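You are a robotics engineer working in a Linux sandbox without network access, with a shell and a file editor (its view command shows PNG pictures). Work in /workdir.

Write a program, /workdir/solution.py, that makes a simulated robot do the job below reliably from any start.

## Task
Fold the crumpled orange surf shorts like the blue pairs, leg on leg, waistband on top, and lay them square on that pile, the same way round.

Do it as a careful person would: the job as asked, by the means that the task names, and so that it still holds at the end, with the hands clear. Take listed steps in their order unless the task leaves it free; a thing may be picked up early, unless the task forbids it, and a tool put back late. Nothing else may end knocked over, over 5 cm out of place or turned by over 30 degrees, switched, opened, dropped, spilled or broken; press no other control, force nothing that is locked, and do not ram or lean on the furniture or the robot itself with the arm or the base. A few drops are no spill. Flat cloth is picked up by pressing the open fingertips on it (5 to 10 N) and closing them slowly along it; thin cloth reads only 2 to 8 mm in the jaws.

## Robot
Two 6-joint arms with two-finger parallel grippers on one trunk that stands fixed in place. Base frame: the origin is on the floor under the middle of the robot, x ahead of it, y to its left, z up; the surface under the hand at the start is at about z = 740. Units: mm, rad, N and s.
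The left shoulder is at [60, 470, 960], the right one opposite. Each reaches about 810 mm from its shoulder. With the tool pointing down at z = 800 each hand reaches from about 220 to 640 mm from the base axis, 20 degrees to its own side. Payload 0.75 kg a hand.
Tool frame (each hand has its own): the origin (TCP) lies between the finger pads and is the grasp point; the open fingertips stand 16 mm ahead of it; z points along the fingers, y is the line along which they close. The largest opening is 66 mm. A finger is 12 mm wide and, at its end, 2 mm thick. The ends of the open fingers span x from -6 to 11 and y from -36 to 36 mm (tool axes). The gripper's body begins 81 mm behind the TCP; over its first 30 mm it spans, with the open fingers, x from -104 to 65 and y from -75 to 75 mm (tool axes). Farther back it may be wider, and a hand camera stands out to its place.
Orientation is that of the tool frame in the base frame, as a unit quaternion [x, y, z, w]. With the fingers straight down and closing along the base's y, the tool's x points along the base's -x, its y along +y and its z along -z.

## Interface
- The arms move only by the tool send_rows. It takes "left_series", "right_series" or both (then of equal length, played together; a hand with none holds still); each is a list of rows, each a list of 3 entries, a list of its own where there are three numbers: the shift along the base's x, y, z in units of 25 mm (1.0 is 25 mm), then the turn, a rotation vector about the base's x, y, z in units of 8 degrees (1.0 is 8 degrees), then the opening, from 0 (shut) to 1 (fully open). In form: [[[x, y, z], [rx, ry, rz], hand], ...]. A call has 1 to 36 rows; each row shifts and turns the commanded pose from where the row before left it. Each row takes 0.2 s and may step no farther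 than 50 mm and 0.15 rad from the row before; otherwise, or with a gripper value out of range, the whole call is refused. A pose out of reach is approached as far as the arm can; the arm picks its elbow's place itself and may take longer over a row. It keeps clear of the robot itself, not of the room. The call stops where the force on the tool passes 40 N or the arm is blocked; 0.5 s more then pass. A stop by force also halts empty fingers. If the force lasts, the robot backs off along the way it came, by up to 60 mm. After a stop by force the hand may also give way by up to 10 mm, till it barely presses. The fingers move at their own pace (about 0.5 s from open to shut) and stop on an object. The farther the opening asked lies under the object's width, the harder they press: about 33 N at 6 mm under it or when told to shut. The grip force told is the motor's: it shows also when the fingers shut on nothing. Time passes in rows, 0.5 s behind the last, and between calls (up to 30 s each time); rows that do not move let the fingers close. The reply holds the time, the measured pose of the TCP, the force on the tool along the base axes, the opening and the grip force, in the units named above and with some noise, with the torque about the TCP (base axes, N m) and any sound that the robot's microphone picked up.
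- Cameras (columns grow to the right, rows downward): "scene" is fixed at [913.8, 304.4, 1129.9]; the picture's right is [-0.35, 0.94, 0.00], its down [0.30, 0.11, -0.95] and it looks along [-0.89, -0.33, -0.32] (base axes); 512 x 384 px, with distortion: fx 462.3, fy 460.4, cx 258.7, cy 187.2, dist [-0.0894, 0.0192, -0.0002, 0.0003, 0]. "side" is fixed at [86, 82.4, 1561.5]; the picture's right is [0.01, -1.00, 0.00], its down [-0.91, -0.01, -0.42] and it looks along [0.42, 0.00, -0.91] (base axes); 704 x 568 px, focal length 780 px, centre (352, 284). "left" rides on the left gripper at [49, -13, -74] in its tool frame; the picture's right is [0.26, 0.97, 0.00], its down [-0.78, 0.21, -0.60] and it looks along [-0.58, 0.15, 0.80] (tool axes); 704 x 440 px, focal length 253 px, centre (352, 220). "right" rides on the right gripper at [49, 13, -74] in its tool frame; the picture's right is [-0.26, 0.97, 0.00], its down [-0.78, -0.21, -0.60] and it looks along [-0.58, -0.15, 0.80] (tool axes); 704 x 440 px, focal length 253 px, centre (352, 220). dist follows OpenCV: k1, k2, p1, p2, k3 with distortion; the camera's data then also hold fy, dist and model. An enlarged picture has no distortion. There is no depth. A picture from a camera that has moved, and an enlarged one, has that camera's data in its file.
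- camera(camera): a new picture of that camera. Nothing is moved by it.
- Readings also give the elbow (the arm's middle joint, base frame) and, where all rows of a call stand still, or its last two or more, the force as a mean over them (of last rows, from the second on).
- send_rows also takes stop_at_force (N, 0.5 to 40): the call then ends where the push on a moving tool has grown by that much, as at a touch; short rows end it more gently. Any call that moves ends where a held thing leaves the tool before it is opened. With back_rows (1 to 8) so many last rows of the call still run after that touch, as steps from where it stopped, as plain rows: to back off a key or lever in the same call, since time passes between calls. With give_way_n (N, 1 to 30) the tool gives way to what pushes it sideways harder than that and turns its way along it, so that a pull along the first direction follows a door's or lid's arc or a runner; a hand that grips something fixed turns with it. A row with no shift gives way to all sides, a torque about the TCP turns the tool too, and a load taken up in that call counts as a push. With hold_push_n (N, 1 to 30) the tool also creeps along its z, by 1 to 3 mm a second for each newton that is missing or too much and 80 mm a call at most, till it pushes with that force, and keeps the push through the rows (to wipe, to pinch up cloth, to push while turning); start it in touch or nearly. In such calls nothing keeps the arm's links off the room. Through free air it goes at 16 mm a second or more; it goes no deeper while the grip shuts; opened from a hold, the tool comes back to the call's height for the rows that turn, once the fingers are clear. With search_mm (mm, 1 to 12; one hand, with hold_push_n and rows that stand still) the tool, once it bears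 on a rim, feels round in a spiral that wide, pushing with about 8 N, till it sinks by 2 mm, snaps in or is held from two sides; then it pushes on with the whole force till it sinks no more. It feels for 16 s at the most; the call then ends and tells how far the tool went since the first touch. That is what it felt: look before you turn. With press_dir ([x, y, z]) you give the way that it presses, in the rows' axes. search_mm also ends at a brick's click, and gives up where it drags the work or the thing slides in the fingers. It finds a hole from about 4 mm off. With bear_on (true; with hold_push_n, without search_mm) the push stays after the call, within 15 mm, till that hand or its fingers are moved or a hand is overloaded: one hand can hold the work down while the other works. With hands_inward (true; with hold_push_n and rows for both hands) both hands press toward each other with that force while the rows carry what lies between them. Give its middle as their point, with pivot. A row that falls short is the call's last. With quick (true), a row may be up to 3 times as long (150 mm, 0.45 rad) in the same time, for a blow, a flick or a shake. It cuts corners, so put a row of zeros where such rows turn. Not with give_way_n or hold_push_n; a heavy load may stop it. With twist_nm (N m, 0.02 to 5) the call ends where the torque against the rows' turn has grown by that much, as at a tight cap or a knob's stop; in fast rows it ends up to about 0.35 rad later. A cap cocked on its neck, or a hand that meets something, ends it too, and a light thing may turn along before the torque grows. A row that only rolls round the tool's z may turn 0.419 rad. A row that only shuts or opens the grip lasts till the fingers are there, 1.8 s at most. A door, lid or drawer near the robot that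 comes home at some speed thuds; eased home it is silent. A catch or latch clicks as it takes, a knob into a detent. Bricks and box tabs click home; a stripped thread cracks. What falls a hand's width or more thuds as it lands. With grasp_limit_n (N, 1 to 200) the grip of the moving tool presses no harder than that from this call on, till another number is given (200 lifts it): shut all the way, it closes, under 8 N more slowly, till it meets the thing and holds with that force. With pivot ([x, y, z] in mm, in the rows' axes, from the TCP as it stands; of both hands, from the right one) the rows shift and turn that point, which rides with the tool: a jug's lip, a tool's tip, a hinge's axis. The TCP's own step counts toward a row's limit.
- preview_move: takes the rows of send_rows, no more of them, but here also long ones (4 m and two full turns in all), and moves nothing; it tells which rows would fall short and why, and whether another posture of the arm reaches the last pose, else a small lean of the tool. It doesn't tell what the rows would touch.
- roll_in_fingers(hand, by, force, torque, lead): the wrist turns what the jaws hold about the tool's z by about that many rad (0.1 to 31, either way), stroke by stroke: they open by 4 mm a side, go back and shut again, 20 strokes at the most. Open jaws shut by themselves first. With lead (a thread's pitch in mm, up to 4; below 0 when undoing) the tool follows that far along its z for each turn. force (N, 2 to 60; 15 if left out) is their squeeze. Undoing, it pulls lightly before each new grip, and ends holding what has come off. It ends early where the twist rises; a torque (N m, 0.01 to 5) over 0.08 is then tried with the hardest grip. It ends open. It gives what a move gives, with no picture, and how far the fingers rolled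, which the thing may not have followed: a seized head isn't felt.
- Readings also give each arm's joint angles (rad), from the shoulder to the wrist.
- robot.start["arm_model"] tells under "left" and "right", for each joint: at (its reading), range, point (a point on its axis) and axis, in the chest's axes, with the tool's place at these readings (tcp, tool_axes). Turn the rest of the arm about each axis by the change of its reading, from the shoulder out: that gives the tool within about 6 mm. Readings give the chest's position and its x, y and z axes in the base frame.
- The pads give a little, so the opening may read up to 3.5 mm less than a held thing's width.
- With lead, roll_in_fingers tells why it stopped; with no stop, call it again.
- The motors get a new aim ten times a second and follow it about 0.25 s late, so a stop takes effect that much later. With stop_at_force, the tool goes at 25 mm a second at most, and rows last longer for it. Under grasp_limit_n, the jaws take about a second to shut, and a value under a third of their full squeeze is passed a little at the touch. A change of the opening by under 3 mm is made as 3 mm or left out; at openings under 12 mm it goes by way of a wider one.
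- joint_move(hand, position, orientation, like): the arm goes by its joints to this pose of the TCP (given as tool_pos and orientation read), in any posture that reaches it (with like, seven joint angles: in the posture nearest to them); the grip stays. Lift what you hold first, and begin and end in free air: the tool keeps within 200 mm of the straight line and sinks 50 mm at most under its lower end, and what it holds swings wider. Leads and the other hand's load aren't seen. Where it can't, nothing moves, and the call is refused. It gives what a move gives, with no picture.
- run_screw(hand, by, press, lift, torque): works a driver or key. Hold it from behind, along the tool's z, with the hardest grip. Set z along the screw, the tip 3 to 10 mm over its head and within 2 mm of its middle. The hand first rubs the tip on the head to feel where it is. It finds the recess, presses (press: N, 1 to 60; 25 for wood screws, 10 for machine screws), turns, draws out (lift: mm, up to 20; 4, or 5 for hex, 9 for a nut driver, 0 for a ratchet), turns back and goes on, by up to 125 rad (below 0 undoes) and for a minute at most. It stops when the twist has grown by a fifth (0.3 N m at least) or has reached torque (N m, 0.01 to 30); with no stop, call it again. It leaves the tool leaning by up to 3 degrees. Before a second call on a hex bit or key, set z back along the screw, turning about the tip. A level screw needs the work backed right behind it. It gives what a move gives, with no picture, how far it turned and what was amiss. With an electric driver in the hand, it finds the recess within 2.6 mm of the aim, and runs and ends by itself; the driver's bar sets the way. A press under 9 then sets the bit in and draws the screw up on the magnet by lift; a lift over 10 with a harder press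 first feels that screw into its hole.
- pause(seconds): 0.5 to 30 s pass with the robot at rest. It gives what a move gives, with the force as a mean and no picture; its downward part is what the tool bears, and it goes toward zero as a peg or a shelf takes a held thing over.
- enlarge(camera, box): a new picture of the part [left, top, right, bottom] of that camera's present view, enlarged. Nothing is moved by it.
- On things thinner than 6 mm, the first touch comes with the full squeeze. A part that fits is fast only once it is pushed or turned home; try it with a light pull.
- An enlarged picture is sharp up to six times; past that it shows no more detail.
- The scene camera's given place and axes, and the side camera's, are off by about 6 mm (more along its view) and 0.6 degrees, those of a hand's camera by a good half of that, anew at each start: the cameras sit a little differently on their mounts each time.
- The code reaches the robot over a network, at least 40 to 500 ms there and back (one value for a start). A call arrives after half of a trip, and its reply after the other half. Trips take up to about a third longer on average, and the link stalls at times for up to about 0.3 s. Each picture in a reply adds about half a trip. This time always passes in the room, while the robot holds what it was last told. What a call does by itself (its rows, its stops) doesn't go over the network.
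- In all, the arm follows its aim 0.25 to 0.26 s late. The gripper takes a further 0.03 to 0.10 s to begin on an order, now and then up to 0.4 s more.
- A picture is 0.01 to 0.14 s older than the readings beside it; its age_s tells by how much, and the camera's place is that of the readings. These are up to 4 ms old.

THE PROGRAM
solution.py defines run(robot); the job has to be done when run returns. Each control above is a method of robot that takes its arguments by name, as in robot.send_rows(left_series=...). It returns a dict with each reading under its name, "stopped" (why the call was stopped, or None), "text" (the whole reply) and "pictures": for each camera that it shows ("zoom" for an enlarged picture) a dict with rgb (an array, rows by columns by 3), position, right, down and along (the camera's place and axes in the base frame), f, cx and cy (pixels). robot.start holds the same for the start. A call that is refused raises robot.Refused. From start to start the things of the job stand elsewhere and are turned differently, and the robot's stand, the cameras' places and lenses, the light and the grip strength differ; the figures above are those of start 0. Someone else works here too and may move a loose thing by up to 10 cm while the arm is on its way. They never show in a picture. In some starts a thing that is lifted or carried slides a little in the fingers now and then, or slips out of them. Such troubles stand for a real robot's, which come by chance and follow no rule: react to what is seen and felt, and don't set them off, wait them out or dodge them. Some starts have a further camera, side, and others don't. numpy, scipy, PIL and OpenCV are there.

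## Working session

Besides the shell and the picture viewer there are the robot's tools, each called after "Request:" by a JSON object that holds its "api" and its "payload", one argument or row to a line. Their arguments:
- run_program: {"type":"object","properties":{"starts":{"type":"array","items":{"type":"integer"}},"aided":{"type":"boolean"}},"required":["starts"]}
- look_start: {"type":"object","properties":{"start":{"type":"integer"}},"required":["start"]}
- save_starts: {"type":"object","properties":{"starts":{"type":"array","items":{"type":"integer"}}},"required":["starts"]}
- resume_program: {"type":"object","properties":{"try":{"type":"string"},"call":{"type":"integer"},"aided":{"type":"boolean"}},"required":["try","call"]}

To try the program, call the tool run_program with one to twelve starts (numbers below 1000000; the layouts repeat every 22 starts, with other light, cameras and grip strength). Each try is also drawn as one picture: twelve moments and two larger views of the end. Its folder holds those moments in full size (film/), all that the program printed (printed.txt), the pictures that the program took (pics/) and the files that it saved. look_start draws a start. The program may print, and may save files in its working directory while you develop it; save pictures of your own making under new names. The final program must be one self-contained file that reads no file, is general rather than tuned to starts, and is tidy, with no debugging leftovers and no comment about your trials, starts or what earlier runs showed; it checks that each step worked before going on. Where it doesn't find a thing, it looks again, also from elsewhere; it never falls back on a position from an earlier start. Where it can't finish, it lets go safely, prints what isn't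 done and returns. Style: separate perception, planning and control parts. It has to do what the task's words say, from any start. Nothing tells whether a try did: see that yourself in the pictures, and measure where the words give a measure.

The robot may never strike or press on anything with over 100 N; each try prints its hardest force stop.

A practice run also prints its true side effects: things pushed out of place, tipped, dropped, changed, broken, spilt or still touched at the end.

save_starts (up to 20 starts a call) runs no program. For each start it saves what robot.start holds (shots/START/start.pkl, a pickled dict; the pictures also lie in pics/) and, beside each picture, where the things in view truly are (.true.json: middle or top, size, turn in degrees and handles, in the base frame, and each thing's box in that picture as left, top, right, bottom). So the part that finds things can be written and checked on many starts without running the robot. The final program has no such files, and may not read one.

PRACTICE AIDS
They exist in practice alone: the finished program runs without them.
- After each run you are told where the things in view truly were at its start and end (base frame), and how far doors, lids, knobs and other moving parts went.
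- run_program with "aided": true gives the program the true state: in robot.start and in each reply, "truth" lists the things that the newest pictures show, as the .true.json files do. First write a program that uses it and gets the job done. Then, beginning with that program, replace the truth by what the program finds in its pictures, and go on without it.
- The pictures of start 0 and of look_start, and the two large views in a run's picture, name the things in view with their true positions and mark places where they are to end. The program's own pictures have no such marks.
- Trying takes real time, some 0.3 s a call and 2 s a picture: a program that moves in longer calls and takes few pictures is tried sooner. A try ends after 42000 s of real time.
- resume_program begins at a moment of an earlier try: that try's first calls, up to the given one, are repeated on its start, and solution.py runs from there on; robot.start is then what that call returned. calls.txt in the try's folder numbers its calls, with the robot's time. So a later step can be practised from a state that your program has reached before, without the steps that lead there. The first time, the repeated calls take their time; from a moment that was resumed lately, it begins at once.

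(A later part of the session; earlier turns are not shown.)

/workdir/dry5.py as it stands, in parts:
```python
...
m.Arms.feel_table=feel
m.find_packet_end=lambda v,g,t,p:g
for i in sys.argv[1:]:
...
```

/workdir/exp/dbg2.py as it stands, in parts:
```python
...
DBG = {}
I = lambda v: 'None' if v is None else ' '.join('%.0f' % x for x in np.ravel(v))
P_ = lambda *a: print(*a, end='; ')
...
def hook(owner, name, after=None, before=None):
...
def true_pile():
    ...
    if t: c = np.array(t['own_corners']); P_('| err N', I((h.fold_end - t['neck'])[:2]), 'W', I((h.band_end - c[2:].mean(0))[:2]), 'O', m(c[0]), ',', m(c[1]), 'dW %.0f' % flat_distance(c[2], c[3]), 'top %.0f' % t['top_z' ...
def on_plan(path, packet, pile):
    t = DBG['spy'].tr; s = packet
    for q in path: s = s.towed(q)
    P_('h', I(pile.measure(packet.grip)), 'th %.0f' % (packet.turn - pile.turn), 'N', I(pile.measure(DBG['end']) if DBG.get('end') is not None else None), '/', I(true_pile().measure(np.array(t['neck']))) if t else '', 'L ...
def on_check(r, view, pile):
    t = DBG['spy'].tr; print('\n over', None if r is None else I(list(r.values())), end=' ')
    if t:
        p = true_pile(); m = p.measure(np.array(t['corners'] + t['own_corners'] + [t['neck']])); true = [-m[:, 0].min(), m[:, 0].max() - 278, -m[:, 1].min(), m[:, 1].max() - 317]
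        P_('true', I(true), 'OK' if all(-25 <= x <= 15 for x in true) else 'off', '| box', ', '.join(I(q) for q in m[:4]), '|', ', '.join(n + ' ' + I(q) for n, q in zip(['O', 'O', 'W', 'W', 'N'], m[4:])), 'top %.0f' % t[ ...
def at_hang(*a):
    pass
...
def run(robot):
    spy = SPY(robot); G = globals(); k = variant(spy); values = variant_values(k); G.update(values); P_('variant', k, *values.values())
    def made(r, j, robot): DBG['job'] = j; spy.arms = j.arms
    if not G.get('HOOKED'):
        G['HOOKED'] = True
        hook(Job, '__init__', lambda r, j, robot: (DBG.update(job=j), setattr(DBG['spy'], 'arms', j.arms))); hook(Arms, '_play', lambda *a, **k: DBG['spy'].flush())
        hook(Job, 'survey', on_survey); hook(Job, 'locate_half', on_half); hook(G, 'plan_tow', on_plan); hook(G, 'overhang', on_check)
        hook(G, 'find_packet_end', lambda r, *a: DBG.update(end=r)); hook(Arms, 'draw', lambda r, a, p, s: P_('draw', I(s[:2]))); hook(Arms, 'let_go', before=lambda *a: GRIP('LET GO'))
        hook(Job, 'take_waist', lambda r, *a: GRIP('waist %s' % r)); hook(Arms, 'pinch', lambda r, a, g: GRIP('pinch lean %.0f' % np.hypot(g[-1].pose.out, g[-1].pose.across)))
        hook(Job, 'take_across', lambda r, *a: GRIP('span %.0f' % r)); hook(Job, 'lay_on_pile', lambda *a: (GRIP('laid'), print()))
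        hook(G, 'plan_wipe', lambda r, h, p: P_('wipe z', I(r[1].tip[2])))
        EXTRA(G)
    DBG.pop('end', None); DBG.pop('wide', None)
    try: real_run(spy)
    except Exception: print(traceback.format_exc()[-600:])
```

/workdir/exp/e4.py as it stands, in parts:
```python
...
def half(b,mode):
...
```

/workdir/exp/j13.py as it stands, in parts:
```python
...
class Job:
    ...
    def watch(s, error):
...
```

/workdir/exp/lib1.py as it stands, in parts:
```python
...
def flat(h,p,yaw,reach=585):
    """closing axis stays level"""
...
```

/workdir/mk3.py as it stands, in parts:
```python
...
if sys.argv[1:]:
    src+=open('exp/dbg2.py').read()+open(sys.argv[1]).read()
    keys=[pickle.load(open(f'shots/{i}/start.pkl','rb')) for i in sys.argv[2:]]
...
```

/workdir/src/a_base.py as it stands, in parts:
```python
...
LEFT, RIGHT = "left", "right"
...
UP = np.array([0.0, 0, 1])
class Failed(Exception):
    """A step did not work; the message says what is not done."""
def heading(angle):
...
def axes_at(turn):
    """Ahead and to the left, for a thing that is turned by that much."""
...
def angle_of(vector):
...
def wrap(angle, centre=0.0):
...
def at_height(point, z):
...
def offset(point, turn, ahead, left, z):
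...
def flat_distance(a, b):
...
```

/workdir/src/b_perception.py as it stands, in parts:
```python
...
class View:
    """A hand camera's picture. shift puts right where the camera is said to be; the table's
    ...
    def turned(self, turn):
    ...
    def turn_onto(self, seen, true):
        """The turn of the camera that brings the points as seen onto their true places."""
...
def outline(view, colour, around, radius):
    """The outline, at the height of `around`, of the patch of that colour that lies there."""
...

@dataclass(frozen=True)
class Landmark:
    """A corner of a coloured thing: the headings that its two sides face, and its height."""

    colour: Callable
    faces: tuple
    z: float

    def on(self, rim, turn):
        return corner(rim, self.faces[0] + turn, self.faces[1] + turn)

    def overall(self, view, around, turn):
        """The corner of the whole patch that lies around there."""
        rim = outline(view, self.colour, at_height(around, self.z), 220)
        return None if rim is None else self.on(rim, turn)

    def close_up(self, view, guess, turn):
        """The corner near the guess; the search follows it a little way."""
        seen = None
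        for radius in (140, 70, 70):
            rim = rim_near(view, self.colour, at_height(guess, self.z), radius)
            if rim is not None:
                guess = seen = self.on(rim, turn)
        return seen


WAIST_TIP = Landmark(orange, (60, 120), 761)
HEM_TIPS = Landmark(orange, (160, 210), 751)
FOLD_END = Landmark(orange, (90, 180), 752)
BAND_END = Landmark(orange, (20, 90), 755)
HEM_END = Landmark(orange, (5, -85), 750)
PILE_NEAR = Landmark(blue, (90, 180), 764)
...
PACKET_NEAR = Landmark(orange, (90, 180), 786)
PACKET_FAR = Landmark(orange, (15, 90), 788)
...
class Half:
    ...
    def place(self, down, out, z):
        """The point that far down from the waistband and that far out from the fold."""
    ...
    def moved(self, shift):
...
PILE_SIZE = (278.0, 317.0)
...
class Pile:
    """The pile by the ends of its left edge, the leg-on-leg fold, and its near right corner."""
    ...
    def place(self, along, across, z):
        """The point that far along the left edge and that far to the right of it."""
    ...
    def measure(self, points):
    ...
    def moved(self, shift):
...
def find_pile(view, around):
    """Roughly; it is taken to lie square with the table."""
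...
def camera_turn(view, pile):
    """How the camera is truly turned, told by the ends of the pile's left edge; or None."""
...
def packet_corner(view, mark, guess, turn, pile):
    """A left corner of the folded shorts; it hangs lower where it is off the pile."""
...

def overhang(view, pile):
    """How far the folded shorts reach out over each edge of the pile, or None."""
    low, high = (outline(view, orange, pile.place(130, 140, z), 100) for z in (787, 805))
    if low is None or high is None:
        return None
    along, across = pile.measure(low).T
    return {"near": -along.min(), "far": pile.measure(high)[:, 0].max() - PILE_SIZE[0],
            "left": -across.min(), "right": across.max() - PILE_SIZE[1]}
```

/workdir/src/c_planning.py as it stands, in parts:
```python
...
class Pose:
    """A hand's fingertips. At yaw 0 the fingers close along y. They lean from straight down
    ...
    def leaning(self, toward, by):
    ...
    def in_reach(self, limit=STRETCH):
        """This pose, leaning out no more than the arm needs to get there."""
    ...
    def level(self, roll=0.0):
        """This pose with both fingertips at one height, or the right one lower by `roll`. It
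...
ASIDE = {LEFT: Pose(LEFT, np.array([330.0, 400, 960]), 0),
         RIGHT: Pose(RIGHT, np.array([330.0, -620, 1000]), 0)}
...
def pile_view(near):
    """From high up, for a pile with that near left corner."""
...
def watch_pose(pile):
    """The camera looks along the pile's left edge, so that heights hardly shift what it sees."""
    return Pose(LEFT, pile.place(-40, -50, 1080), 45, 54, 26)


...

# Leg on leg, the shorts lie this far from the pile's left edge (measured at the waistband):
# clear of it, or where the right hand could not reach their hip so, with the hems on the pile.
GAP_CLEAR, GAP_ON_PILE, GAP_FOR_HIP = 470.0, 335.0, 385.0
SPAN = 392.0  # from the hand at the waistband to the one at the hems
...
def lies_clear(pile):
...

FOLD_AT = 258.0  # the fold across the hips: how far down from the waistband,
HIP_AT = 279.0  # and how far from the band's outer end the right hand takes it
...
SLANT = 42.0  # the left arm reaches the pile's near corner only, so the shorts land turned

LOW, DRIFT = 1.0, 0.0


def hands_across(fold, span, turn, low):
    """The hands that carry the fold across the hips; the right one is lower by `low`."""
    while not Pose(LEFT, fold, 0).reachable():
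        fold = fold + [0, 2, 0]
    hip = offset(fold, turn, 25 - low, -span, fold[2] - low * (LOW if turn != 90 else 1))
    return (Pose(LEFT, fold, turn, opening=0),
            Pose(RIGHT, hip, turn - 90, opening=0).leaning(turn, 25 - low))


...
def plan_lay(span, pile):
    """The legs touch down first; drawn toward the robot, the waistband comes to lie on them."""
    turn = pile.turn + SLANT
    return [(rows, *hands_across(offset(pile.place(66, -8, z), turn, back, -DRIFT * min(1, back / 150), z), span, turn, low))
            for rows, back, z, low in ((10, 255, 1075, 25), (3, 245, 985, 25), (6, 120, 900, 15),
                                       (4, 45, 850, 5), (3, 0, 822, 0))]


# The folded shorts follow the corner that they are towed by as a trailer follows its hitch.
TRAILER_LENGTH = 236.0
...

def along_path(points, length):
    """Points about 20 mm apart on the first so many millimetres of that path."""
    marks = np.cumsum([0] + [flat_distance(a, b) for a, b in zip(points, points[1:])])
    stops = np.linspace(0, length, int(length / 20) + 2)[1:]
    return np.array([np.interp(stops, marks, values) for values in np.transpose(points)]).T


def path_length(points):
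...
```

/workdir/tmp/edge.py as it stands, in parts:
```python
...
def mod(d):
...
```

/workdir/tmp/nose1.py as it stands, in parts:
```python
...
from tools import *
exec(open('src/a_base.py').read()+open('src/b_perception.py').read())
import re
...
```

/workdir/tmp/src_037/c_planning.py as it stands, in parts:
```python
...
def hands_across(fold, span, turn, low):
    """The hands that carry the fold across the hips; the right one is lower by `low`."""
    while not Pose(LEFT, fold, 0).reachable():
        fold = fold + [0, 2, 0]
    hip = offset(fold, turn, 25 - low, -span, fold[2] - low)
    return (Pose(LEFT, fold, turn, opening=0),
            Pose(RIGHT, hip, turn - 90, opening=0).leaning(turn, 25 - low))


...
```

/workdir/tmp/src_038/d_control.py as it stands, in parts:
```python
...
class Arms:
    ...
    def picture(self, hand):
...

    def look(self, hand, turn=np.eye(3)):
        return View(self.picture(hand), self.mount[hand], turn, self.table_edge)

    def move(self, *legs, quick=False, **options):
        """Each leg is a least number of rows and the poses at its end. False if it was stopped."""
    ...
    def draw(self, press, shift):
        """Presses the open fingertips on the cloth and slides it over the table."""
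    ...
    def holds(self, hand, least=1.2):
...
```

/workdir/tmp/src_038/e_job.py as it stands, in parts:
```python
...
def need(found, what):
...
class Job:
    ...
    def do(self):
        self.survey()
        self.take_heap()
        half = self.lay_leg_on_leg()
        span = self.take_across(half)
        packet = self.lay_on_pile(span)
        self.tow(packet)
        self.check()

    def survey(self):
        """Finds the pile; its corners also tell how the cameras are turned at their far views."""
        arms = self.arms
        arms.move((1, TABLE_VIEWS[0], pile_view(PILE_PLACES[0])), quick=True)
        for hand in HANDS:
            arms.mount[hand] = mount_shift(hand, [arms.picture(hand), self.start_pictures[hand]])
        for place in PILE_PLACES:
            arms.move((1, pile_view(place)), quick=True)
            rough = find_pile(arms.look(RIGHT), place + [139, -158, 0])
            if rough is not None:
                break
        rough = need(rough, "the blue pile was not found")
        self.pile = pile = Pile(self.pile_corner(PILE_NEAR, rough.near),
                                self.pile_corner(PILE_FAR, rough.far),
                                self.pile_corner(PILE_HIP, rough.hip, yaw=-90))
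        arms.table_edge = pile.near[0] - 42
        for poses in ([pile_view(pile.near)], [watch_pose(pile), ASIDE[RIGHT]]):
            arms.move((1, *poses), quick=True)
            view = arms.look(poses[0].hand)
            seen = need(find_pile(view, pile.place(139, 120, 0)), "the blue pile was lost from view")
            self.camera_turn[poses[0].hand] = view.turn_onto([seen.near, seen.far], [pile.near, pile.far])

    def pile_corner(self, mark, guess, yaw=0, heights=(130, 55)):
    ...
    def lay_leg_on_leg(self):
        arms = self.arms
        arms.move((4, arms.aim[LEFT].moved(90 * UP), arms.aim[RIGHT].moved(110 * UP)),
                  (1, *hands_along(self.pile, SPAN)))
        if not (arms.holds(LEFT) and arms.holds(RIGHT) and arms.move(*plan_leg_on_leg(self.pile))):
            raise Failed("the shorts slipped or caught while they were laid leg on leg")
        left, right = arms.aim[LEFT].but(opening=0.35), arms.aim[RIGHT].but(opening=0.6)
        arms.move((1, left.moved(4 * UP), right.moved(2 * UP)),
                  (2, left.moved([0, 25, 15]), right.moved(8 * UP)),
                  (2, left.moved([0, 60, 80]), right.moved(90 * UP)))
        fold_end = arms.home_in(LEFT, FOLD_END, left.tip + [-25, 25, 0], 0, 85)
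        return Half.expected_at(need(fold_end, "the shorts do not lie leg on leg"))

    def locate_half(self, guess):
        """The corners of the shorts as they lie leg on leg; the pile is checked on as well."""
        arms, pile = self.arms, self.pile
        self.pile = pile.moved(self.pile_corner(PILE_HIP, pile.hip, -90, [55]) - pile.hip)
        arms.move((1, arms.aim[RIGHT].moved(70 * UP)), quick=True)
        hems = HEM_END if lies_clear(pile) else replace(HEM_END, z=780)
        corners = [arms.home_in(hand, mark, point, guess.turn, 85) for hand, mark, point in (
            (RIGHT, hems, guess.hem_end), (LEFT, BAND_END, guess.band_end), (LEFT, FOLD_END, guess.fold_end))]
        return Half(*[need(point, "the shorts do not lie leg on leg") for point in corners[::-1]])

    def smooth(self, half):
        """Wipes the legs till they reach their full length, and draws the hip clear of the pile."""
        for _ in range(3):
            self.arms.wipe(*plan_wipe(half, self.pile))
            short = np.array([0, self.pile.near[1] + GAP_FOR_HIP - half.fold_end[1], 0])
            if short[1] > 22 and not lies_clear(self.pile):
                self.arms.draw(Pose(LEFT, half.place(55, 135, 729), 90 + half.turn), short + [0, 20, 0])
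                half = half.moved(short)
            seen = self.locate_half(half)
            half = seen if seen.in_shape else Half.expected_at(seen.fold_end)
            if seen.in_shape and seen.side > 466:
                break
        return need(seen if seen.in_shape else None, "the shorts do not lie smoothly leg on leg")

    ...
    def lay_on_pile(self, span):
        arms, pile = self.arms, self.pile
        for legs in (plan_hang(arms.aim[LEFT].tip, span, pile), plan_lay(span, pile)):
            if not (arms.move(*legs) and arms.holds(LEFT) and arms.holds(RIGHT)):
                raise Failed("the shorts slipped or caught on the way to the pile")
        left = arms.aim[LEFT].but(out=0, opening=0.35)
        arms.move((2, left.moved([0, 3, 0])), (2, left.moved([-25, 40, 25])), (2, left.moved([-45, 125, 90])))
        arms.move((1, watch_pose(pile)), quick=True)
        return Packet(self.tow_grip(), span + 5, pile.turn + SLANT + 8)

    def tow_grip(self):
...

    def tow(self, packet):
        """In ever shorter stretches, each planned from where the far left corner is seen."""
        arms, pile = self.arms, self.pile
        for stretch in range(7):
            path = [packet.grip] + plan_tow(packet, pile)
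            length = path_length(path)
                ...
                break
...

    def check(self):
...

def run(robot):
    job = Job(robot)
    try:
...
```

View /workdir/tmp/a1.png

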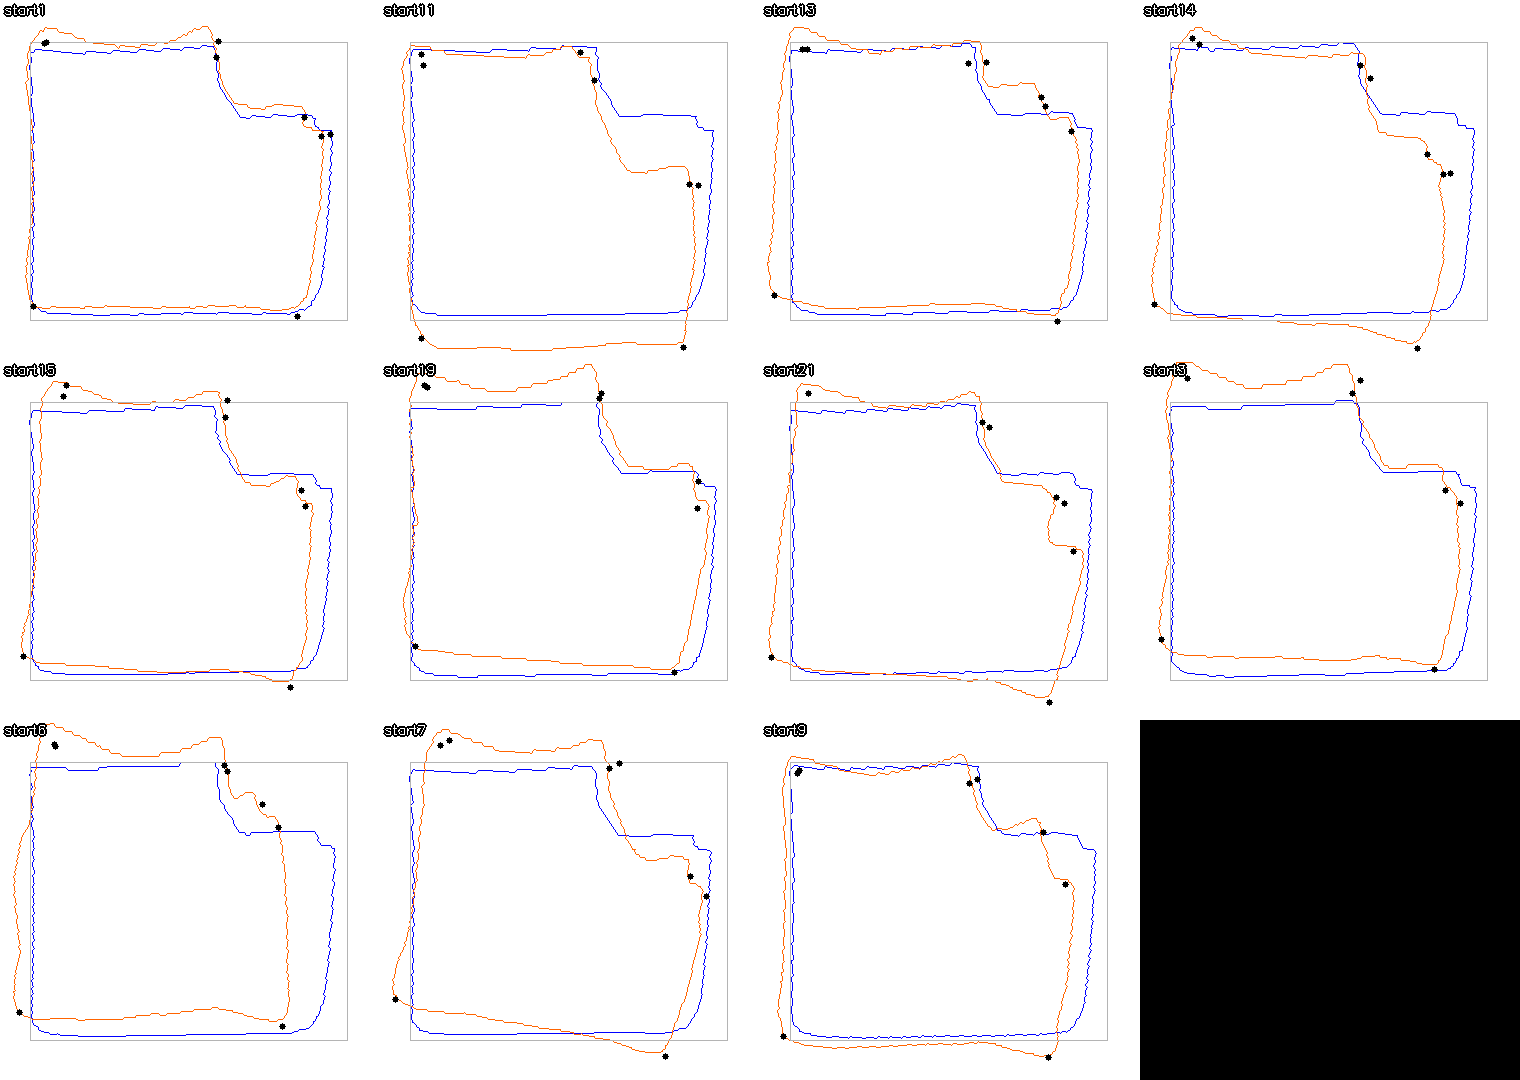

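```bash
cd /workdir && python - <<'E'
p='src/b_perception.py'; s=open(p).read()
a=s.index('def overhang(')
s=s[:a]+'''@dataclass(frozen=True)
class Lie:
    """How the folded shorts lie: how far they reach out over each edge of the pile, and how far
    along it the hems are."""

    over: dict
    hems: float

    @property
    def faults(self):
        over = self.over
        sizes = {"length": over["near"] + over["far"], "width": over["left"] + over["right"]}
        return ([f"{edge} edge by {by:.0f} mm" for edge, by in over.items() if not -25 <= by <= 15]
                + [f"{name} by {by:.0f} mm" for name, by in sizes.items() if abs(by) > 25])


def find_lie(view, pile):
    rims = [outline(view, orange, pile.place(130, 140, z), 100) for z in (780, 787, 802)]
    if any(rim is None for rim in rims):
        return None
    legs, folds, band = (pile.measure(rim) for rim in rims)
    legs = legs[legs[:, 0] > 80]
    if not len(legs):
        return None
    outer = legs[:, 1].max()
    return Lie({"near": -folds[:, 0].min(), "far": band[:, 0].max() - PILE_SIZE[0],
                "left": -folds[:, 1].min(), "right": outer - PILE_SIZE[1]},
               legs[legs[:, 1] > outer - 35, 0].max())
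'''
s=s.replace("HEM_END = Landmark(orange, (5, -85), 750)","HEM_END = Landmark(orange, (5, -85), 780)")
open(p,'w').write(s)

p='src/c_planning.py'; s=open(p).read()
s=s.replace("return Pose(LEFT, pile.place(-40, -50, 1080), 45, 54, 26)","return Pose(LEFT, pile.place(-40, -70, 1080), 60, 50, 30)")
a=s.index('# Leg on leg, the shorts lie this far'); b=s.index('FOLD_AT =')
s=s[:a]+'''# How far the waistband is from the pile's left edge: as the shorts are laid leg on leg, with
# their hems on the pile, and once their hip has been drawn clear of it.
GAP_LAID, GAP_DRAWN = 335.0, 385.0
SPAN = 392.0  # from the hand at the waistband to the one at the hems


def hands_along(pile, out=250, z=1150, yaw=-90):
    """The hands that carry the waistband and the hems, that far out from where they lay them."""
    x, y = min(pile.near[0] + 15 + out, 705), pile.near[1] - 18 + GAP_LAID
    return (Pose(LEFT, np.array([x, y, z]), yaw, opening=0).leaning(-90, 45),
            Pose(RIGHT, np.array([x, y - SPAN, z + 25]), 85, opening=0))


def plan_leg_on_leg(pile):
    """Out, and down toward the robot, which draws the hanging shorts flat."""
    return [(rows, *hands_along(pile, *place)) for rows, *place in (
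        (3, 385, 1085), (3, 350, 1000), (8, 85, 815, -70), (4, 0, 760, -45))]


def plan_wipe(half, pile):
    """Where the left hand holds the shorts down, and where the right one's stroke starts and
    ends. The stroke keeps to the part that lies on the pile."""
    pile_edge = half.place(0, 190, 0)[1] - pile.place(190, 0, 0)[1]
    course = half.turn - 60
    start = Pose(RIGHT, half.place(max(360, pile_edge + 38), 195, 762), course + 180).level()
    pin = Pose(LEFT, half.place(150, 95, 722), 90).level()
    return pin, start, start.moved(85 * heading(course)).level()


'''+s[b:]
s=s.replace('''

LOW, DRIFT = 1.0, 0.0
''','').replace("fold[2] - low * (LOW if turn != 90 else 1))","fold[2] - low)").replace("back, -DRIFT * min(1, back / 150), z)","back, 0, z)")
a=s.index('# The folded shorts follow the corner'); b=s.index('def along_path')
s=s[:a]+'''# The folded shorts follow the hip corner that they are towed by as a trailer follows its hitch.
AXLE = (160.0, 18.0)  # along and across from their near left corner
PACKET_LENGTH = 270.0
TOW_HEIGHT = 805.0


@dataclass(frozen=True)
class Packet:
    """The folded shorts in tow: the grip, their near left corner and their turn."""

    grip: np.ndarray
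    near: np.ndarray
    turn: float

    @classmethod
    def laid(cls, grip, span, turn):
        return cls(grip, offset(grip, turn, -30, span + 18, 0), turn)

    @property
    def far(self):
        return self.near + PACKET_LENGTH * heading(self.turn)

    @property
    def axle(self):
        return offset(self.near, self.turn, AXLE[0], -AXLE[1], 0)

    @property
    def width(self):
        return (self.near - self.grip) @ heading(self.turn + 90)

    def bend(self, goal):
        """The angle between a tow toward the goal and a straight one."""
        return wrap(angle_of(self.axle - self.grip) - angle_of(self.grip - goal))

    def towed(self, goal):
        bend = self.bend(goal)
        decay = np.exp(-flat_distance(self.grip, goal) / flat_distance(self.grip, self.axle))
        swing = 2 * np.degrees(np.arctan(np.tan(np.radians(bend / 2)) * decay)) - bend
        return Packet(goal, goal + (self.near - self.grip)[:2] @ axes_at(swing), self.turn + swing)

    def seen_at(self, near, far):
        """Put right by the left corners as seen, where they fit the shorts' shape."""
        if near is None or not 165 < flat_distance(near, self.grip) < 265:
            return self
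        if far is None or not 215 < flat_distance(near, far) < 330:
            turn = self.turn + wrap(angle_of(near - self.grip) - angle_of(self.near - self.grip))
            return Packet(self.grip, near, turn)
        return Packet(self.grip, near, angle_of(far - near))

    def misses(self, pile):
        """How far the corners are from their places, each in units of what will do. The shorts
        are a little smaller than the pile, so these places lie inside its edges."""
        near, far, grip = pile.measure(np.array([self.near, self.far, self.grip]))
        return np.array([(near[0] - 4) / 8, (grip[0] - 31) / 10, (near[1] - 6) / 6, (far[1] - 9) / 6])

    def hand(self, pile, lead):
        lean = np.clip((pile.measure(self.grip)[0] - 60) / 6, 0, 30)
        return Pose(RIGHT, self.grip + lead, self.turn - 90, opening=0).leaning(self.turn, lean).in_reach()


def plan_tow(packet, pile):
    """Three way points that bring the packet square onto the pile by a short way, and never
    push it."""
    def way_points(values):
        return [at_height(point, TOW_HEIGHT) for point in values.reshape(3, 2)]

    def costs(values):
        state, terms = packet, []
        for point in way_points(values):
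            step, bend = flat_distance(point, state.grip), state.bend(point)
            pushing = max(0, bend - 86, -bend - 70) * min(1, step / 10)
            terms += [pushing / 3, np.sqrt(np.hypot(step, 2) / 40), step / 150]
            state = state.towed(point)
        return [*terms, *state.misses(pile)]

    straight = np.linspace(packet.grip, pile.place(31, 7 + packet.width, 0), 4)[1:, :2].ravel()
    return way_points(least_squares(costs, straight, diff_step=1e-3, max_nfev=60).x)


'''+s[b:]
s+='''

SPREAD_Z, SPREAD_OPEN, SPREAD_IN = 762, 0.6, 32


def plan_spread(lie, pile):
    """Where to press on the legs' outer corner, and the stroke that draws it to the pile's edge."""
    short = min(-lie.over["right"], 45)
    spot = pile.place(lie.hems - 50, PILE_SIZE[1] + lie.over["right"] - SPREAD_IN, SPREAD_Z)
    return Pose(RIGHT, spot, pile.turn - 90, opening=SPREAD_OPEN), (short + 8) * heading(pile.turn - 95)
'''
open(p,'w').write(s)

p='src/d_control.py'; s=open(p).read()
s=s.replace('''    def look(self, hand, turn=np.eye(3)):
        return View(self.picture(hand), self.mount[hand], turn, self.table_edge)''','''    def look(self, hand):
        return View(self.picture(hand), self.mount[hand], self.table_edge)''')
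open(p,'w').write(s)

p='src/e_job.py'; s=open(p).read()
s=s.replace('''            view = arms.look(poses[0].hand)
            seen = need(find_pile(view, pile.place(139, 120, 0)), "the blue pile was lost from view")
            self.camera_turn[poses[0].hand] = view.turn_onto([seen.near, seen.far], [pile.near, pile.far])
''','''            self.camera_turn[poses[0].hand] = need(camera_turn(arms.look(poses[0].hand), pile),
                                                   "the blue pile was lost from view")

    def far_view(self, hand):
        return self.arms.look(hand).turned(self.camera_turn[hand])
''')
s=s.replace("hands_along(self.pile, SPAN)","hands_along(self.pile)")
s=s.replace('''        hems = HEM_END if lies_clear(pile) else replace(HEM_END, z=780)
''','').replace("(RIGHT, hems, guess.hem_end)","(RIGHT, HEM_END, guess.hem_end)").replace("GAP_FOR_HIP","GAP_DRAWN").replace(" and not lies_clear(self.pile)","")
s=s.replace("return Packet(self.tow_grip(), span + 5, pile.turn + SLANT + 8)","return Packet.laid(self.tow_grip(), span, pile.turn + SLANT + 5)")
a=s.index('    def tow(self'); b=s.index('def run(')
s=s[:a]+'''    def watch(self, packet):
        view, packet = self.far_view(LEFT), packet.towed(self.tow_grip())
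        return packet.seen_at(packet_corner(view, PACKET_NEAR, packet.near, packet.turn, self.pile),
                              packet_corner(view, PACKET_FAR, packet.far, packet.turn, self.pile))

    def tow(self, packet):
        """In short stretches, each planned from where the left corners are seen."""
        arms, pile = self.arms, self.pile
        for stretch in range(11):
            packet = self.watch(packet)
            path = [packet.grip] + plan_tow(packet, pile)
            length = path_length(path)
            if length < 8 or np.abs(packet.misses(pile)).max() < 0.8:
                break
            if length > 620 - 50 * stretch:
                raise Failed("the folded shorts do not follow the hand onto the pile")
            lead, legs = (arms.aim[RIGHT].tip - packet.grip) * [1, 1, 0], []
            for point in along_path(path, min(length, np.clip(0.6 * length, 22, 55))):
                packet = packet.towed(point)
                legs.append((1, packet.hand(pile, lead)))
            if not (arms.move(*legs) and arms.holds(RIGHT)):
                raise Failed("the folded shorts slipped or caught before they were square on the pile")
        down = arms.aim[RIGHT].moved(-13 * UP)
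        arms.move((2, down), (2, down.moved([-6, 0, 2], opening=0.45)), (3, down.moved([-12, 0, 70], opening=0.45)))

    def inspect(self):
        self.arms.move((1, pile_view(self.pile.near), ASIDE[LEFT]), quick=True)
        return need(find_lie(self.far_view(RIGHT), self.pile), "the shorts are not on the pile")

    def tidy(self):
        """Strokes the legs out to the pile's edge, and checks how the shorts lie."""
        lie = self.inspect()
        for _ in range(3):
            if lie.over["right"] > -9:
                break
            self.arms.draw(*plan_spread(lie, self.pile))
            lie = self.inspect()
        if lie.faults:
            raise Failed("the shorts lie folded on the pile, but differ from it: " + ", ".join(lie.faults))


'''+s[b:]
s=s.replace("        self.check()\n","        self.tidy()\n")
open(p,'w').write(s)

p='exp/dbg2.py'; s=open(p).read()
a=s.index('def on_plan'); b=s.index('def at_hang')
s=s[:a]+'''def on_plan(path, packet, pile):
    P_('g', I(pile.measure(packet.grip)), 'K', I(pile.measure(packet.near)), 't%.0f' % (packet.turn - pile.turn), 'L%.0f' % path_length([packet.grip] + path), *(['MISS'] if DBG.get('miss') else [])); DBG['miss'] = 0
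def on_check(r, view, pile):
    t = DBG['spy'].tr; print('\\n over', None if r is None else I(list(r.over.values())) + ' hems %.0f' % r.hems, end=' ')
    if t:
        p = true_pile(); m = p.measure(np.array(t['corners'] + t['own_corners'] + [t['neck']])); true = [-m[:, 0].min(), m[:, 0].max() - 278, -m[:, 1].min(), m[:, 1].max() - 317]
        P_('true', I(true), 'OK' if all(-25 <= x <= 15 for x in true) else 'off', '|', ', '.join(n + ' ' + I(q) for n, q in zip(['O', 'O', 'W', 'W', 'N'], m[4:])), 'top %.0f' % t['top_z'], 't', DBG['job'].arms.reading['time'])
'''+s[b:]
s=s.replace("hook(G, 'overhang', on_check)","hook(G, 'find_lie', on_check)").replace("hook(G, 'find_packet_end', lambda r, *a: DBG.update(end=r))","hook(G, 'packet_corner', lambda r, *a: r is None and DBG.update(miss=1))")
open(p,'w').write(s)
p='dry5.py'; s=open(p).read(); s=s.replace("m.find_packet_end=lambda v,g,t,p:g","m.packet_corner=lambda v,k,g,t,p:g"); open(p,'w').write(s)
E
cat > tmp/simtow.py <<'E'
import sys,time; sys.path.insert(0,'.'); sys.path.insert(0,'tmp')
from tools import *
from edge import mod
M=mod('src'); rng=np.random.default_rng(1); I=lambda v:' '.join('%.0f'%x for x in np.ravel(v))
pile=M.Pile(np.array([297.,-254,764]),np.array([575.,-254,770]),np.zeros(3)); E=[]
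for n in range(16):
    t=47+rng.normal()*4.5; K=pile.place(33+rng.normal()*11,-15+rng.normal()*12,0); g=M.offset(K,t,28+rng.normal()*10,-212-rng.normal()*8,805); true=M.Packet(g,K,t); ax=(160+rng.normal()*22,18+rng.normal()*10); out=''; t0=time.time(); tot=0
    for k in range(11):
        M.AXLE=(160,18); p=M.Packet(true.grip,true.near+rng.normal(size=3)*1.5,true.turn+rng.normal()*.6); path=[p.grip]+M.plan_tow(p,pile); L=M.path_length(path)
        out+=' | %s t%.0f L%.0f'%(I(pile.measure(p.near)),p.turn,L)
        if L<8 or np.abs(p.misses(pile)).max()<.8: break
        M.AXLE=ax
        for q in M.along_path(path,min(L,np.clip(.6*L,22,55))): true=true.towed(q)
    E.append(true.misses(pile)*[8,10,6,6]); print(out,'=>',I(E[-1]),'%.1fs'%(time.time()-t0))
print(np.mean(E,0),np.std(E,0))
E
python tmp/simtow.py
```

```text
 | 43 -12 t49 L293 | 45 35 t45 L225 | 36 61 t37 L169 | 18 62 t28 L120 | 6 46 t16 L65 | -2 21 t8 L31 | -6 14 t3 L28 | -4 4 t-1 L34 | -7 2 t-3 L89 | -16 45 t8 L47 | -16 25 t2 L32 => -18 -41 6 17 1.0s
 | 39 -21 t43 L243 | 33 18 t38 L187 | 22 45 t32 L143 | 7 56 t23 L92 | -7 26 t9 L35 | -10 15 t4 L17 | -13 6 t1 L3 => -15 -4 -2 -6 0.7s
 | 33 -11 t44 L258 | 33 34 t39 L192 | 23 51 t32 L145 | 9 52 t22 L92 | -1 26 t8 L33 | -0 12 t2 L11 | -1 7 t1 L4 => -6 -0 -0 -3 0.6s
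 | 5 -7 t40 L263 | 25 49 t42 L187 | 19 58 t30 L123 | 10 20 t14 L70 | 11 5 t3 L29 | 10 -1 t-4 L22 | 6 2 t-3 L18 | 5 1 t-5 L14 | 7 2 t-5 L10 | 6 1 t-5 L8 => 1 8 -4 19 0.9s
 | 33 -15 t45 L274 | 38 30 t41 L203 | 30 54 t33 L147 | 9 57 t22 L93 | -1 25 t10 L43 | -10 16 t5 L19 | -11 5 t-0 L8 | -9 9 t-0 L25 | -9 5 t-2 L28 | -14 2 t-4 L29 | -17 5 t-4 L81 => -25 2 39 4 0.9s
 | 28 -7 t47 L287 | 43 45 t45 L211 | 34 58 t36 L161 | 19 60 t24 L101 | 12 31 t10 L45 | 8 11 t4 L20 | 6 8 t-1 L1 => 3 -2 2 2 0.3s
 | 29 -23 t50 L309 | 35 20 t47 L253 | 37 58 t40 L177 | 27 52 t30 L133 | 9 47 t18 L78 | 2 22 t6 L29 | 2 9 t1 L6 => -3 6 4 -8 0.6s
 | 22 -4 t46 L284 | 35 52 t46 L214 | 26 69 t37 L160 | 11 57 t26 L110 | -1 38 t12 L52 | -4 18 t6 L23 | -3 8 t-0 L1 => -7 -5 1 -1 0.6s
 | 22 -27 t46 L327 | 39 36 t50 L241 | 34 73 t44 L186 | 13 69 t34 L138 | -5 56 t22 L85 | -15 26 t10 L37 | -16 15 t5 L15 | -17 6 t1 L29 | -18 3 t-1 L31 | -21 -1 t-2 L107 | -29 46 t9 L44 => -30 -17 21 -1 0.7s
 | 39 -4 t41 L245 | 35 38 t37 L183 | 24 61 t29 L128 | 11 47 t17 L72 | 7 20 t6 L27 | 6 8 t1 L7 => 3 1 5 -4 0.4s
 | 37 1 t52 L304 | 52 55 t53 L235 | 40 79 t45 L180 | 17 71 t33 L129 | -2 52 t22 L80 | -14 32 t10 L36 | -17 19 t5 L22 | -20 6 t1 L50 | -19 -9 t-5 L214 | -13 23 t7 L23 | -19 12 t2 L21 => -24 -33 0 -3 0.8s
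 | 33 1 t55 L288 | 31 35 t49 L237 | 23 67 t43 L184 | 5 70 t32 L132 | -14 52 t21 L83 | -21 27 t10 L38 | -27 15 t4 L15 | -26 4 t0 L12 | -28 8 t0 L37 | -31 -12 t-5 L63 | -39 25 t5 L21 => -42 -24 8 6 0.8s
 | 36 -32 t50 L318 | 44 7 t44 L234 | 43 25 t35 L178 | 34 38 t24 L118 | 24 8 t12 L63 | 16 4 t4 L26 | 14 7 t-1 L1 => 8 1 1 1 0.5s
 | 30 -1 t49 L275 | 38 41 t47 L222 | 30 72 t40 L166 | 16 62 t27 L109 | 4 34 t12 L49 | 2 17 t6 L25 | 0 13 t-1 L7 => -4 0 4 3 0.4s
 | 38 -5 t46 L262 | 37 35 t41 L201 | 25 53 t32 L144 | 16 48 t21 L90 | 6 23 t9 L39 | 4 19 t3 L14 | 1 7 t0 L4 => -2 -3 4 -1 0.2s
 | 37 -6 t40 L236 | 28 38 t39 L194 | 23 72 t33 L139 | 2 51 t19 L79 | -3 25 t9 L35 | -4 13 t4 L18 | -8 10 t-1 L13 | -9 5 t-1 L27 | -11 7 t-2 L30 | -14 4 t-5 L17 | -16 21 t-0 L14 => -19 -31 3 14 0.4s
[-11.3  -9.    5.7   2.4] [13.6 14.8 10.   7.7]
```

```bash
cd /workdir && python - <<'E'
p='src/c_planning.py'; s=open(p).read()
a=s.index('# The folded shorts follow the hip corner'); b=s.index('SPREAD_Z, SPREAD_OPEN')
s=s[:a]+'''# The folded shorts follow the hip corner that they are towed by as a trailer follows its hitch.
AXLE = (150.0, 12.0)  # along and across from their near left corner
PACKET_LENGTH = 270.0
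TOW_HEIGHT = 805.0


@dataclass(frozen=True)
class Packet:
    """The folded shorts in tow: the grip, their near left corner and their turn."""

    grip: np.ndarray
    near: np.ndarray
    turn: float

    @classmethod
    def laid(cls, grip, span, turn):
        return cls(grip, offset(grip, turn, -30, span + 18, 0), turn)

    @property
    def far(self):
        return self.near + PACKET_LENGTH * heading(self.turn)

    @property
    def axle(self):
        return offset(self.near, self.turn, AXLE[0], -AXLE[1], 0)

    def rolled(self, distance, swing):
        """After the axle has rolled that far on an arc that turns the shorts by `swing`."""
        axle = self.axle + distance * heading(angle_of(self.grip - self.axle) + swing / 2)
        grip, near = (axle + (point - self.axle)[:2] @ axes_at(swing) for point in (self.grip, self.near))
        return Packet(at_height(grip, TOW_HEIGHT), near, self.turn + swing)

    def seen_at(self, grip, near, far):
        """Put right by the grip as read, and by the left corners where they fit the shorts' shape."""
        if near is None or not 165 < flat_distance(near, grip) < 265:
            return Packet(grip, self.near + grip - self.grip, self.turn)
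        if far is None or not 215 < flat_distance(near, far) < 330:
            return Packet(grip, near, self.turn + wrap(angle_of(near - grip) - angle_of(self.near - self.grip)))
        return Packet(grip, near, angle_of(far - near))

    def misses(self, pile):
        """How far the corners are from their places, each in units of what will do. The shorts
        are a little smaller than the pile, so these places lie inside its edges."""
        near, far, grip = pile.measure(np.array([self.near, self.far, self.grip]))
        return np.array([(near[0] - 4) / 9, (grip[0] - 31) / 12, (near[1] - 6) / 6, (far[1] - 9) / 6])

    def hand(self, pile, lead):
        lean = np.clip((pile.measure(self.grip)[0] - 60) / 6, 0, 30)
        return Pose(RIGHT, self.grip + lead, self.turn - 90, opening=0).leaning(self.turn, lean).in_reach()


def plan_tow(packet, pile):
    """The packet at every few millimetres of the hand's way: a long pull and then a swing bring
    it square onto the pile. Cloth cannot be pushed, so the swing keeps some pull in reserve."""
    def costs(values):
        pull, steer, creep, swing = values
        return [*packet.rolled(pull, steer).rolled(creep, swing).misses(pile),
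                (creep - 0.6 * abs(swing)) / 25, steer / 30, max(0, steer) / 5, max(0, swing) / 2]

    best = least_squares(costs, [50, -1, 15, min(pile.turn - packet.turn, -1)],
                         bounds=([0, -60, 0, -80], [250, 15, 100, 15]), x_scale=[4, 1, 4, 1]).x
    way = []
    for distance, swing in best.reshape(2, 2):
        count = int(np.hypot(distance, 4.2 * swing) / 4) + 1
        for _ in range(count):
            packet = packet.rolled(distance / count, swing / count)
            way.append(packet)
    return way


def first_stretch(way):
    """A few points on the first part of that way; the nearer its end, the shorter the part."""
    count = min(len(way), int(np.clip(0.6 * len(way), 6, 14)))
    return way[count - 1::-5][::-1]


'''+s[b:]
open(p,'w').write(s)
p='src/e_job.py'; s=open(p).read()
a=s.index('    def watch(self'); b=s.index('        down = arms.aim[RIGHT].moved(-13')
s=s[:a]+'''    def watch(self, packet):
        view = self.far_view(LEFT)
        return packet.seen_at(self.tow_grip(),
                              packet_corner(view, PACKET_NEAR, packet.near, packet.turn, self.pile),
                              packet_corner(view, PACKET_FAR, packet.far, packet.turn, self.pile))

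    def tow(self, packet):
        """In short stretches, each planned from where the left corners are seen."""
        arms, pile = self.arms, self.pile
        for stretch in range(10):
            packet = self.watch(packet)
            way = plan_tow(packet, pile)
            if np.sum(packet.misses(pile) ** 2) - np.sum(way[-1].misses(pile) ** 2) < 1:
                break
            if len(way) > 150 - 12 * stretch:
                raise Failed("the folded shorts do not follow the hand onto the pile")
            lead, way = (arms.aim[RIGHT].tip - packet.grip) * [1, 1, 0], first_stretch(way)
            if not (arms.move(*[(1, step.hand(pile, lead)) for step in way]) and arms.holds(RIGHT)):
                raise Failed("the folded shorts slipped or caught before they were square on the pile")
            packet = way[-1]
'''+s[b:]
open(p,'w').write(s)
p='exp/dbg2.py'; s=open(p).read(); s=s.replace("'L%.0f' % path_length([packet.grip] + path)","'L%d' % (4 * len(path))"); open(p,'w').write(s)
E
cat > tmp/simtow.py <<'E'
import sys,time; sys.path.insert(0,'.'); sys.path.insert(0,'tmp')
from tools import *
from edge import mod
M=mod('src'); rng=np.random.default_rng(1); I=lambda v:' '.join('%.0f'%x for x in np.ravel(v)); AX=M.AXLE
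pile=M.Pile(np.array([297.,-254,764]),np.array([575.,-254,770]),np.zeros(3)); E=[]
def towed(s,goal,ax):
    axle=M.offset(s.near,s.turn,ax[0],-ax[1],0); bend=M.wrap(M.angle_of(axle-s.grip)-M.angle_of(s.grip-goal)); d=M.flat_distance(s.grip,goal)
    sw=2*np.degrees(np.arctan(np.tan(np.radians(bend/2))*np.exp(-d/M.flat_distance(s.grip,axle))))-bend
    return M.Packet(goal,goal+(s.near-s.grip)[:2]@M.axes_at(sw),s.turn+sw)
for n in range(60):
    t=48+rng.normal()*4.5; K=pile.place(33+rng.normal()*11,-15+rng.normal()*12,0); g=M.offset(K,t,28+rng.normal()*10,-212-rng.normal()*8,805); true=M.Packet(g,K,t); ax=(150+rng.normal()*22,12+rng.normal()*10); out=''; t0=time.time(); tot=0
    for k in range(10):
        p=M.Packet(true.grip,true.near+rng.normal(size=3)*1.5,true.turn+rng.normal()*.6); way=M.plan_tow(p,pile)
        out+=' | %s t%.0f L%.0f'%(I(pile.measure(p.near)),p.turn,4*len(way))
        if np.sum(p.misses(pile)**2)-np.sum(way[-1].misses(pile)**2)<1: break
        for q in M.first_stretch(way): true=towed(true,q.grip,ax)
    E.append(true.misses(pile)*[9,12,6,6])
    if n<14 or np.abs(E[-1]).max()>16: print(out,'=>',I(E[-1]),'%.1fs'%(time.time()-t0))
print(np.mean(E,0),np.std(E,0))
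E
python tmp/simtow.py
```

```text
 | 43 -12 t50 L280 | 42 26 t43 L228 | 37 59 t37 L180 | 24 63 t30 L140 | 14 58 t19 L84 | 6 25 t10 L56 | -0 23 t5 L24 | 2 11 t0 L8 => -3 -14 4 -0 0.1s
 | 20 -22 t49 L328 | 34 30 t47 L260 | 43 77 t45 L208 | 28 72 t35 L160 | 17 58 t23 L104 | 10 27 t11 L52 | 8 19 t5 L28 | 6 6 t-1 L8 => 2 1 2 -0 0.1s
 | 29 -5 t48 L292 | 39 35 t43 L220 | 37 59 t34 L160 | 28 45 t21 L116 | 27 10 t8 L56 | 25 2 t0 L20 | 19 7 t-3 L12 => 16 8 -0 10 0.1s
 | 36 -13 t52 L304 | 45 22 t46 L240 | 38 46 t37 L176 | 31 52 t25 L116 | 25 24 t11 L68 | 25 -2 t2 L24 | 20 10 t-1 L8 => 15 3 3 7 0.1s
 | 23 -3 t48 L312 | 37 44 t48 L264 | 53 94 t48 L212 | 37 78 t34 L156 | 25 49 t21 L108 | 21 17 t9 L52 | 19 6 t2 L20 | 18 6 t-1 L8 => 9 2 2 1 0.1s
 | 16 -11 t48 L324 | 33 41 t50 L284 | 47 91 t49 L224 | 30 86 t40 L176 | 14 79 t29 L128 | -3 55 t19 L84 | -12 28 t10 L52 | -16 22 t6 L24 | -20 8 t1 L8 => -22 -19 3 -9 0.1s
 | 39 -19 t50 L308 | 43 25 t48 L272 | 53 81 t46 L200 | 37 69 t35 L156 | 20 56 t24 L108 | 10 37 t13 L56 | 6 26 t7 L32 | 2 11 t3 L16 | 0 9 t-1 L12 => -2 -19 2 -4 0.1s
 | 27 -23 t62 L352 | 35 -3 t52 L284 | 37 15 t42 L220 | 38 25 t30 L152 | 30 14 t16 L100 | 29 -3 t1 L32 | 28 -2 t-3 L12 | 24 4 t-2 L8 => 20 20 -0 9 0.1s
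 | 26 -19 t45 L296 | 32 29 t43 L236 | 39 79 t41 L192 | 25 69 t31 L140 | 11 49 t18 L80 | 3 26 t8 L40 | 0 12 t4 L28 | -3 10 t1 L8 => -6 -3 3 -4 0.1s
 | 43 -9 t41 L224 | 30 10 t33 L180 | 20 41 t26 L128 | 9 41 t17 L84 | -5 24 t8 L48 | -7 15 t5 L28 | -8 7 t-0 L8 => -12 -3 3 -0 0.1s
 | 45 -8 t48 L260 | 39 22 t40 L204 | 27 46 t32 L160 | 17 55 t26 L128 | 4 54 t16 L72 | 0 29 t9 L36 | -1 12 t3 L16 | -1 8 t1 L8 => -5 -10 2 -3 0.1s
 | 47 -23 t46 L256 | 34 2 t38 L208 | 21 33 t33 L192 | 20 77 t32 L140 | 3 52 t20 L96 | -9 36 t10 L48 | -12 17 t6 L28 | -12 11 t1 L8 => -19 -11 5 -2 0.1s
 | 35 -15 t46 L272 | 37 22 t41 L220 | 31 60 t36 L176 | 23 58 t27 L128 | 14 45 t15 L68 | 10 19 t6 L32 | 7 11 t1 L12 | 8 9 t-2 L8 => 4 -0 1 2 0.1s
 | 18 -1 t42 L284 | 28 55 t44 L244 | 39 108 t45 L192 | 17 81 t31 L136 | 5 57 t18 L80 | -2 32 t9 L44 | -0 21 t5 L24 | 1 5 t0 L8 => -5 -14 0 -0 0.2s
 | 27 -21 t39 L284 | 40 29 t39 L224 | 45 76 t34 L156 | 33 42 t22 L112 | 31 15 t6 L52 | 28 1 t1 L20 | 25 5 t-3 L12 => 20 6 1 11 0.1s
 | 20 -9 t45 L292 | 32 42 t45 L248 | 39 92 t44 L196 | 23 77 t33 L144 | 6 56 t22 L100 | -7 33 t10 L52 | -10 18 t7 L40 | -14 19 t4 L20 | -14 10 t-1 L8 => -17 -13 1 -1 0.2s
 | 10 -17 t45 L344 | 21 41 t48 L300 | 33 99 t52 L256 | 34 131 t50 L208 | 11 107 t36 L152 | -10 76 t26 L104 | -22 46 t13 L52 | -24 33 t9 L32 | -26 21 t4 L12 | -26 15 t2 L8 => -30 -40 9 -8 0.2s
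 | 42 -8 t46 L248 | 28 21 t39 L224 | 25 68 t36 L176 | 13 67 t29 L136 | 2 52 t19 L84 | -6 30 t9 L44 | -12 15 t5 L28 | -17 10 t1 L8 => -18 -7 5 -4 0.2s
 | 46 -4 t49 L268 | 43 18 t39 L200 | 37 30 t29 L136 | 29 25 t14 L88 | 34 1 t1 L28 | 25 2 t-4 L12 | 22 11 t-1 L8 => 20 16 2 2 0.1s
 | 37 -12 t53 L316 | 47 31 t47 L232 | 47 56 t37 L168 | 36 43 t24 L120 | 32 18 t9 L60 | 35 -1 t-0 L20 | 26 6 t-2 L8 => 23 4 2 4 0.2s
 | 30 -11 t48 L288 | 43 20 t39 L192 | 35 20 t26 L132 | 34 6 t13 L80 | 30 0 t-1 L16 | 28 8 t-3 L8 => 23 16 -0 10 0.1s
 | 17 -19 t52 L332 | 34 18 t48 L260 | 38 54 t40 L192 | 32 54 t27 L132 | 30 21 t15 L88 | 28 2 t-0 L20 | 26 5 t-2 L8 => 20 17 -1 2 0.1s
 | 32 -19 t54 L300 | 33 2 t45 L244 | 30 21 t34 L172 | 21 25 t23 L116 | 17 20 t10 L64 | 17 1 t1 L20 | 13 7 t-3 L8 => 9 16 1 8 0.1s
 | 28 -4 t53 L288 | 30 9 t43 L228 | 32 25 t31 L156 | 28 7 t15 L108 | 27 -7 t2 L44 | 25 -7 t-3 L20 | 21 4 t-4 L12 => 18 26 -2 11 0.1s
 | 23 -12 t49 L332 | 37 39 t50 L280 | 54 92 t50 L224 | 42 86 t40 L172 | 19 65 t28 L124 | 7 49 t16 L68 | 3 26 t9 L48 | 1 15 t5 L20 | -3 12 t0 L8 => -7 -17 5 -1 0.1s
 | 30 -18 t43 L276 | 40 23 t37 L188 | 33 37 t27 L124 | 23 23 t13 L72 | 25 6 t3 L32 | 22 2 t-4 L12 | 20 7 t-0 L12 => 17 13 0 -0 0.1s
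 | 26 -19 t50 L300 | 38 7 t43 L228 | 47 27 t32 L156 | 42 13 t17 L108 | 39 -6 t2 L40 | 39 -2 t-3 L16 | 35 11 t-3 L8 => 30 19 3 12 0.1s
[ 2.1 -0.7  1.7  1.4] [12.3 11.4  2.5  4.8]
```

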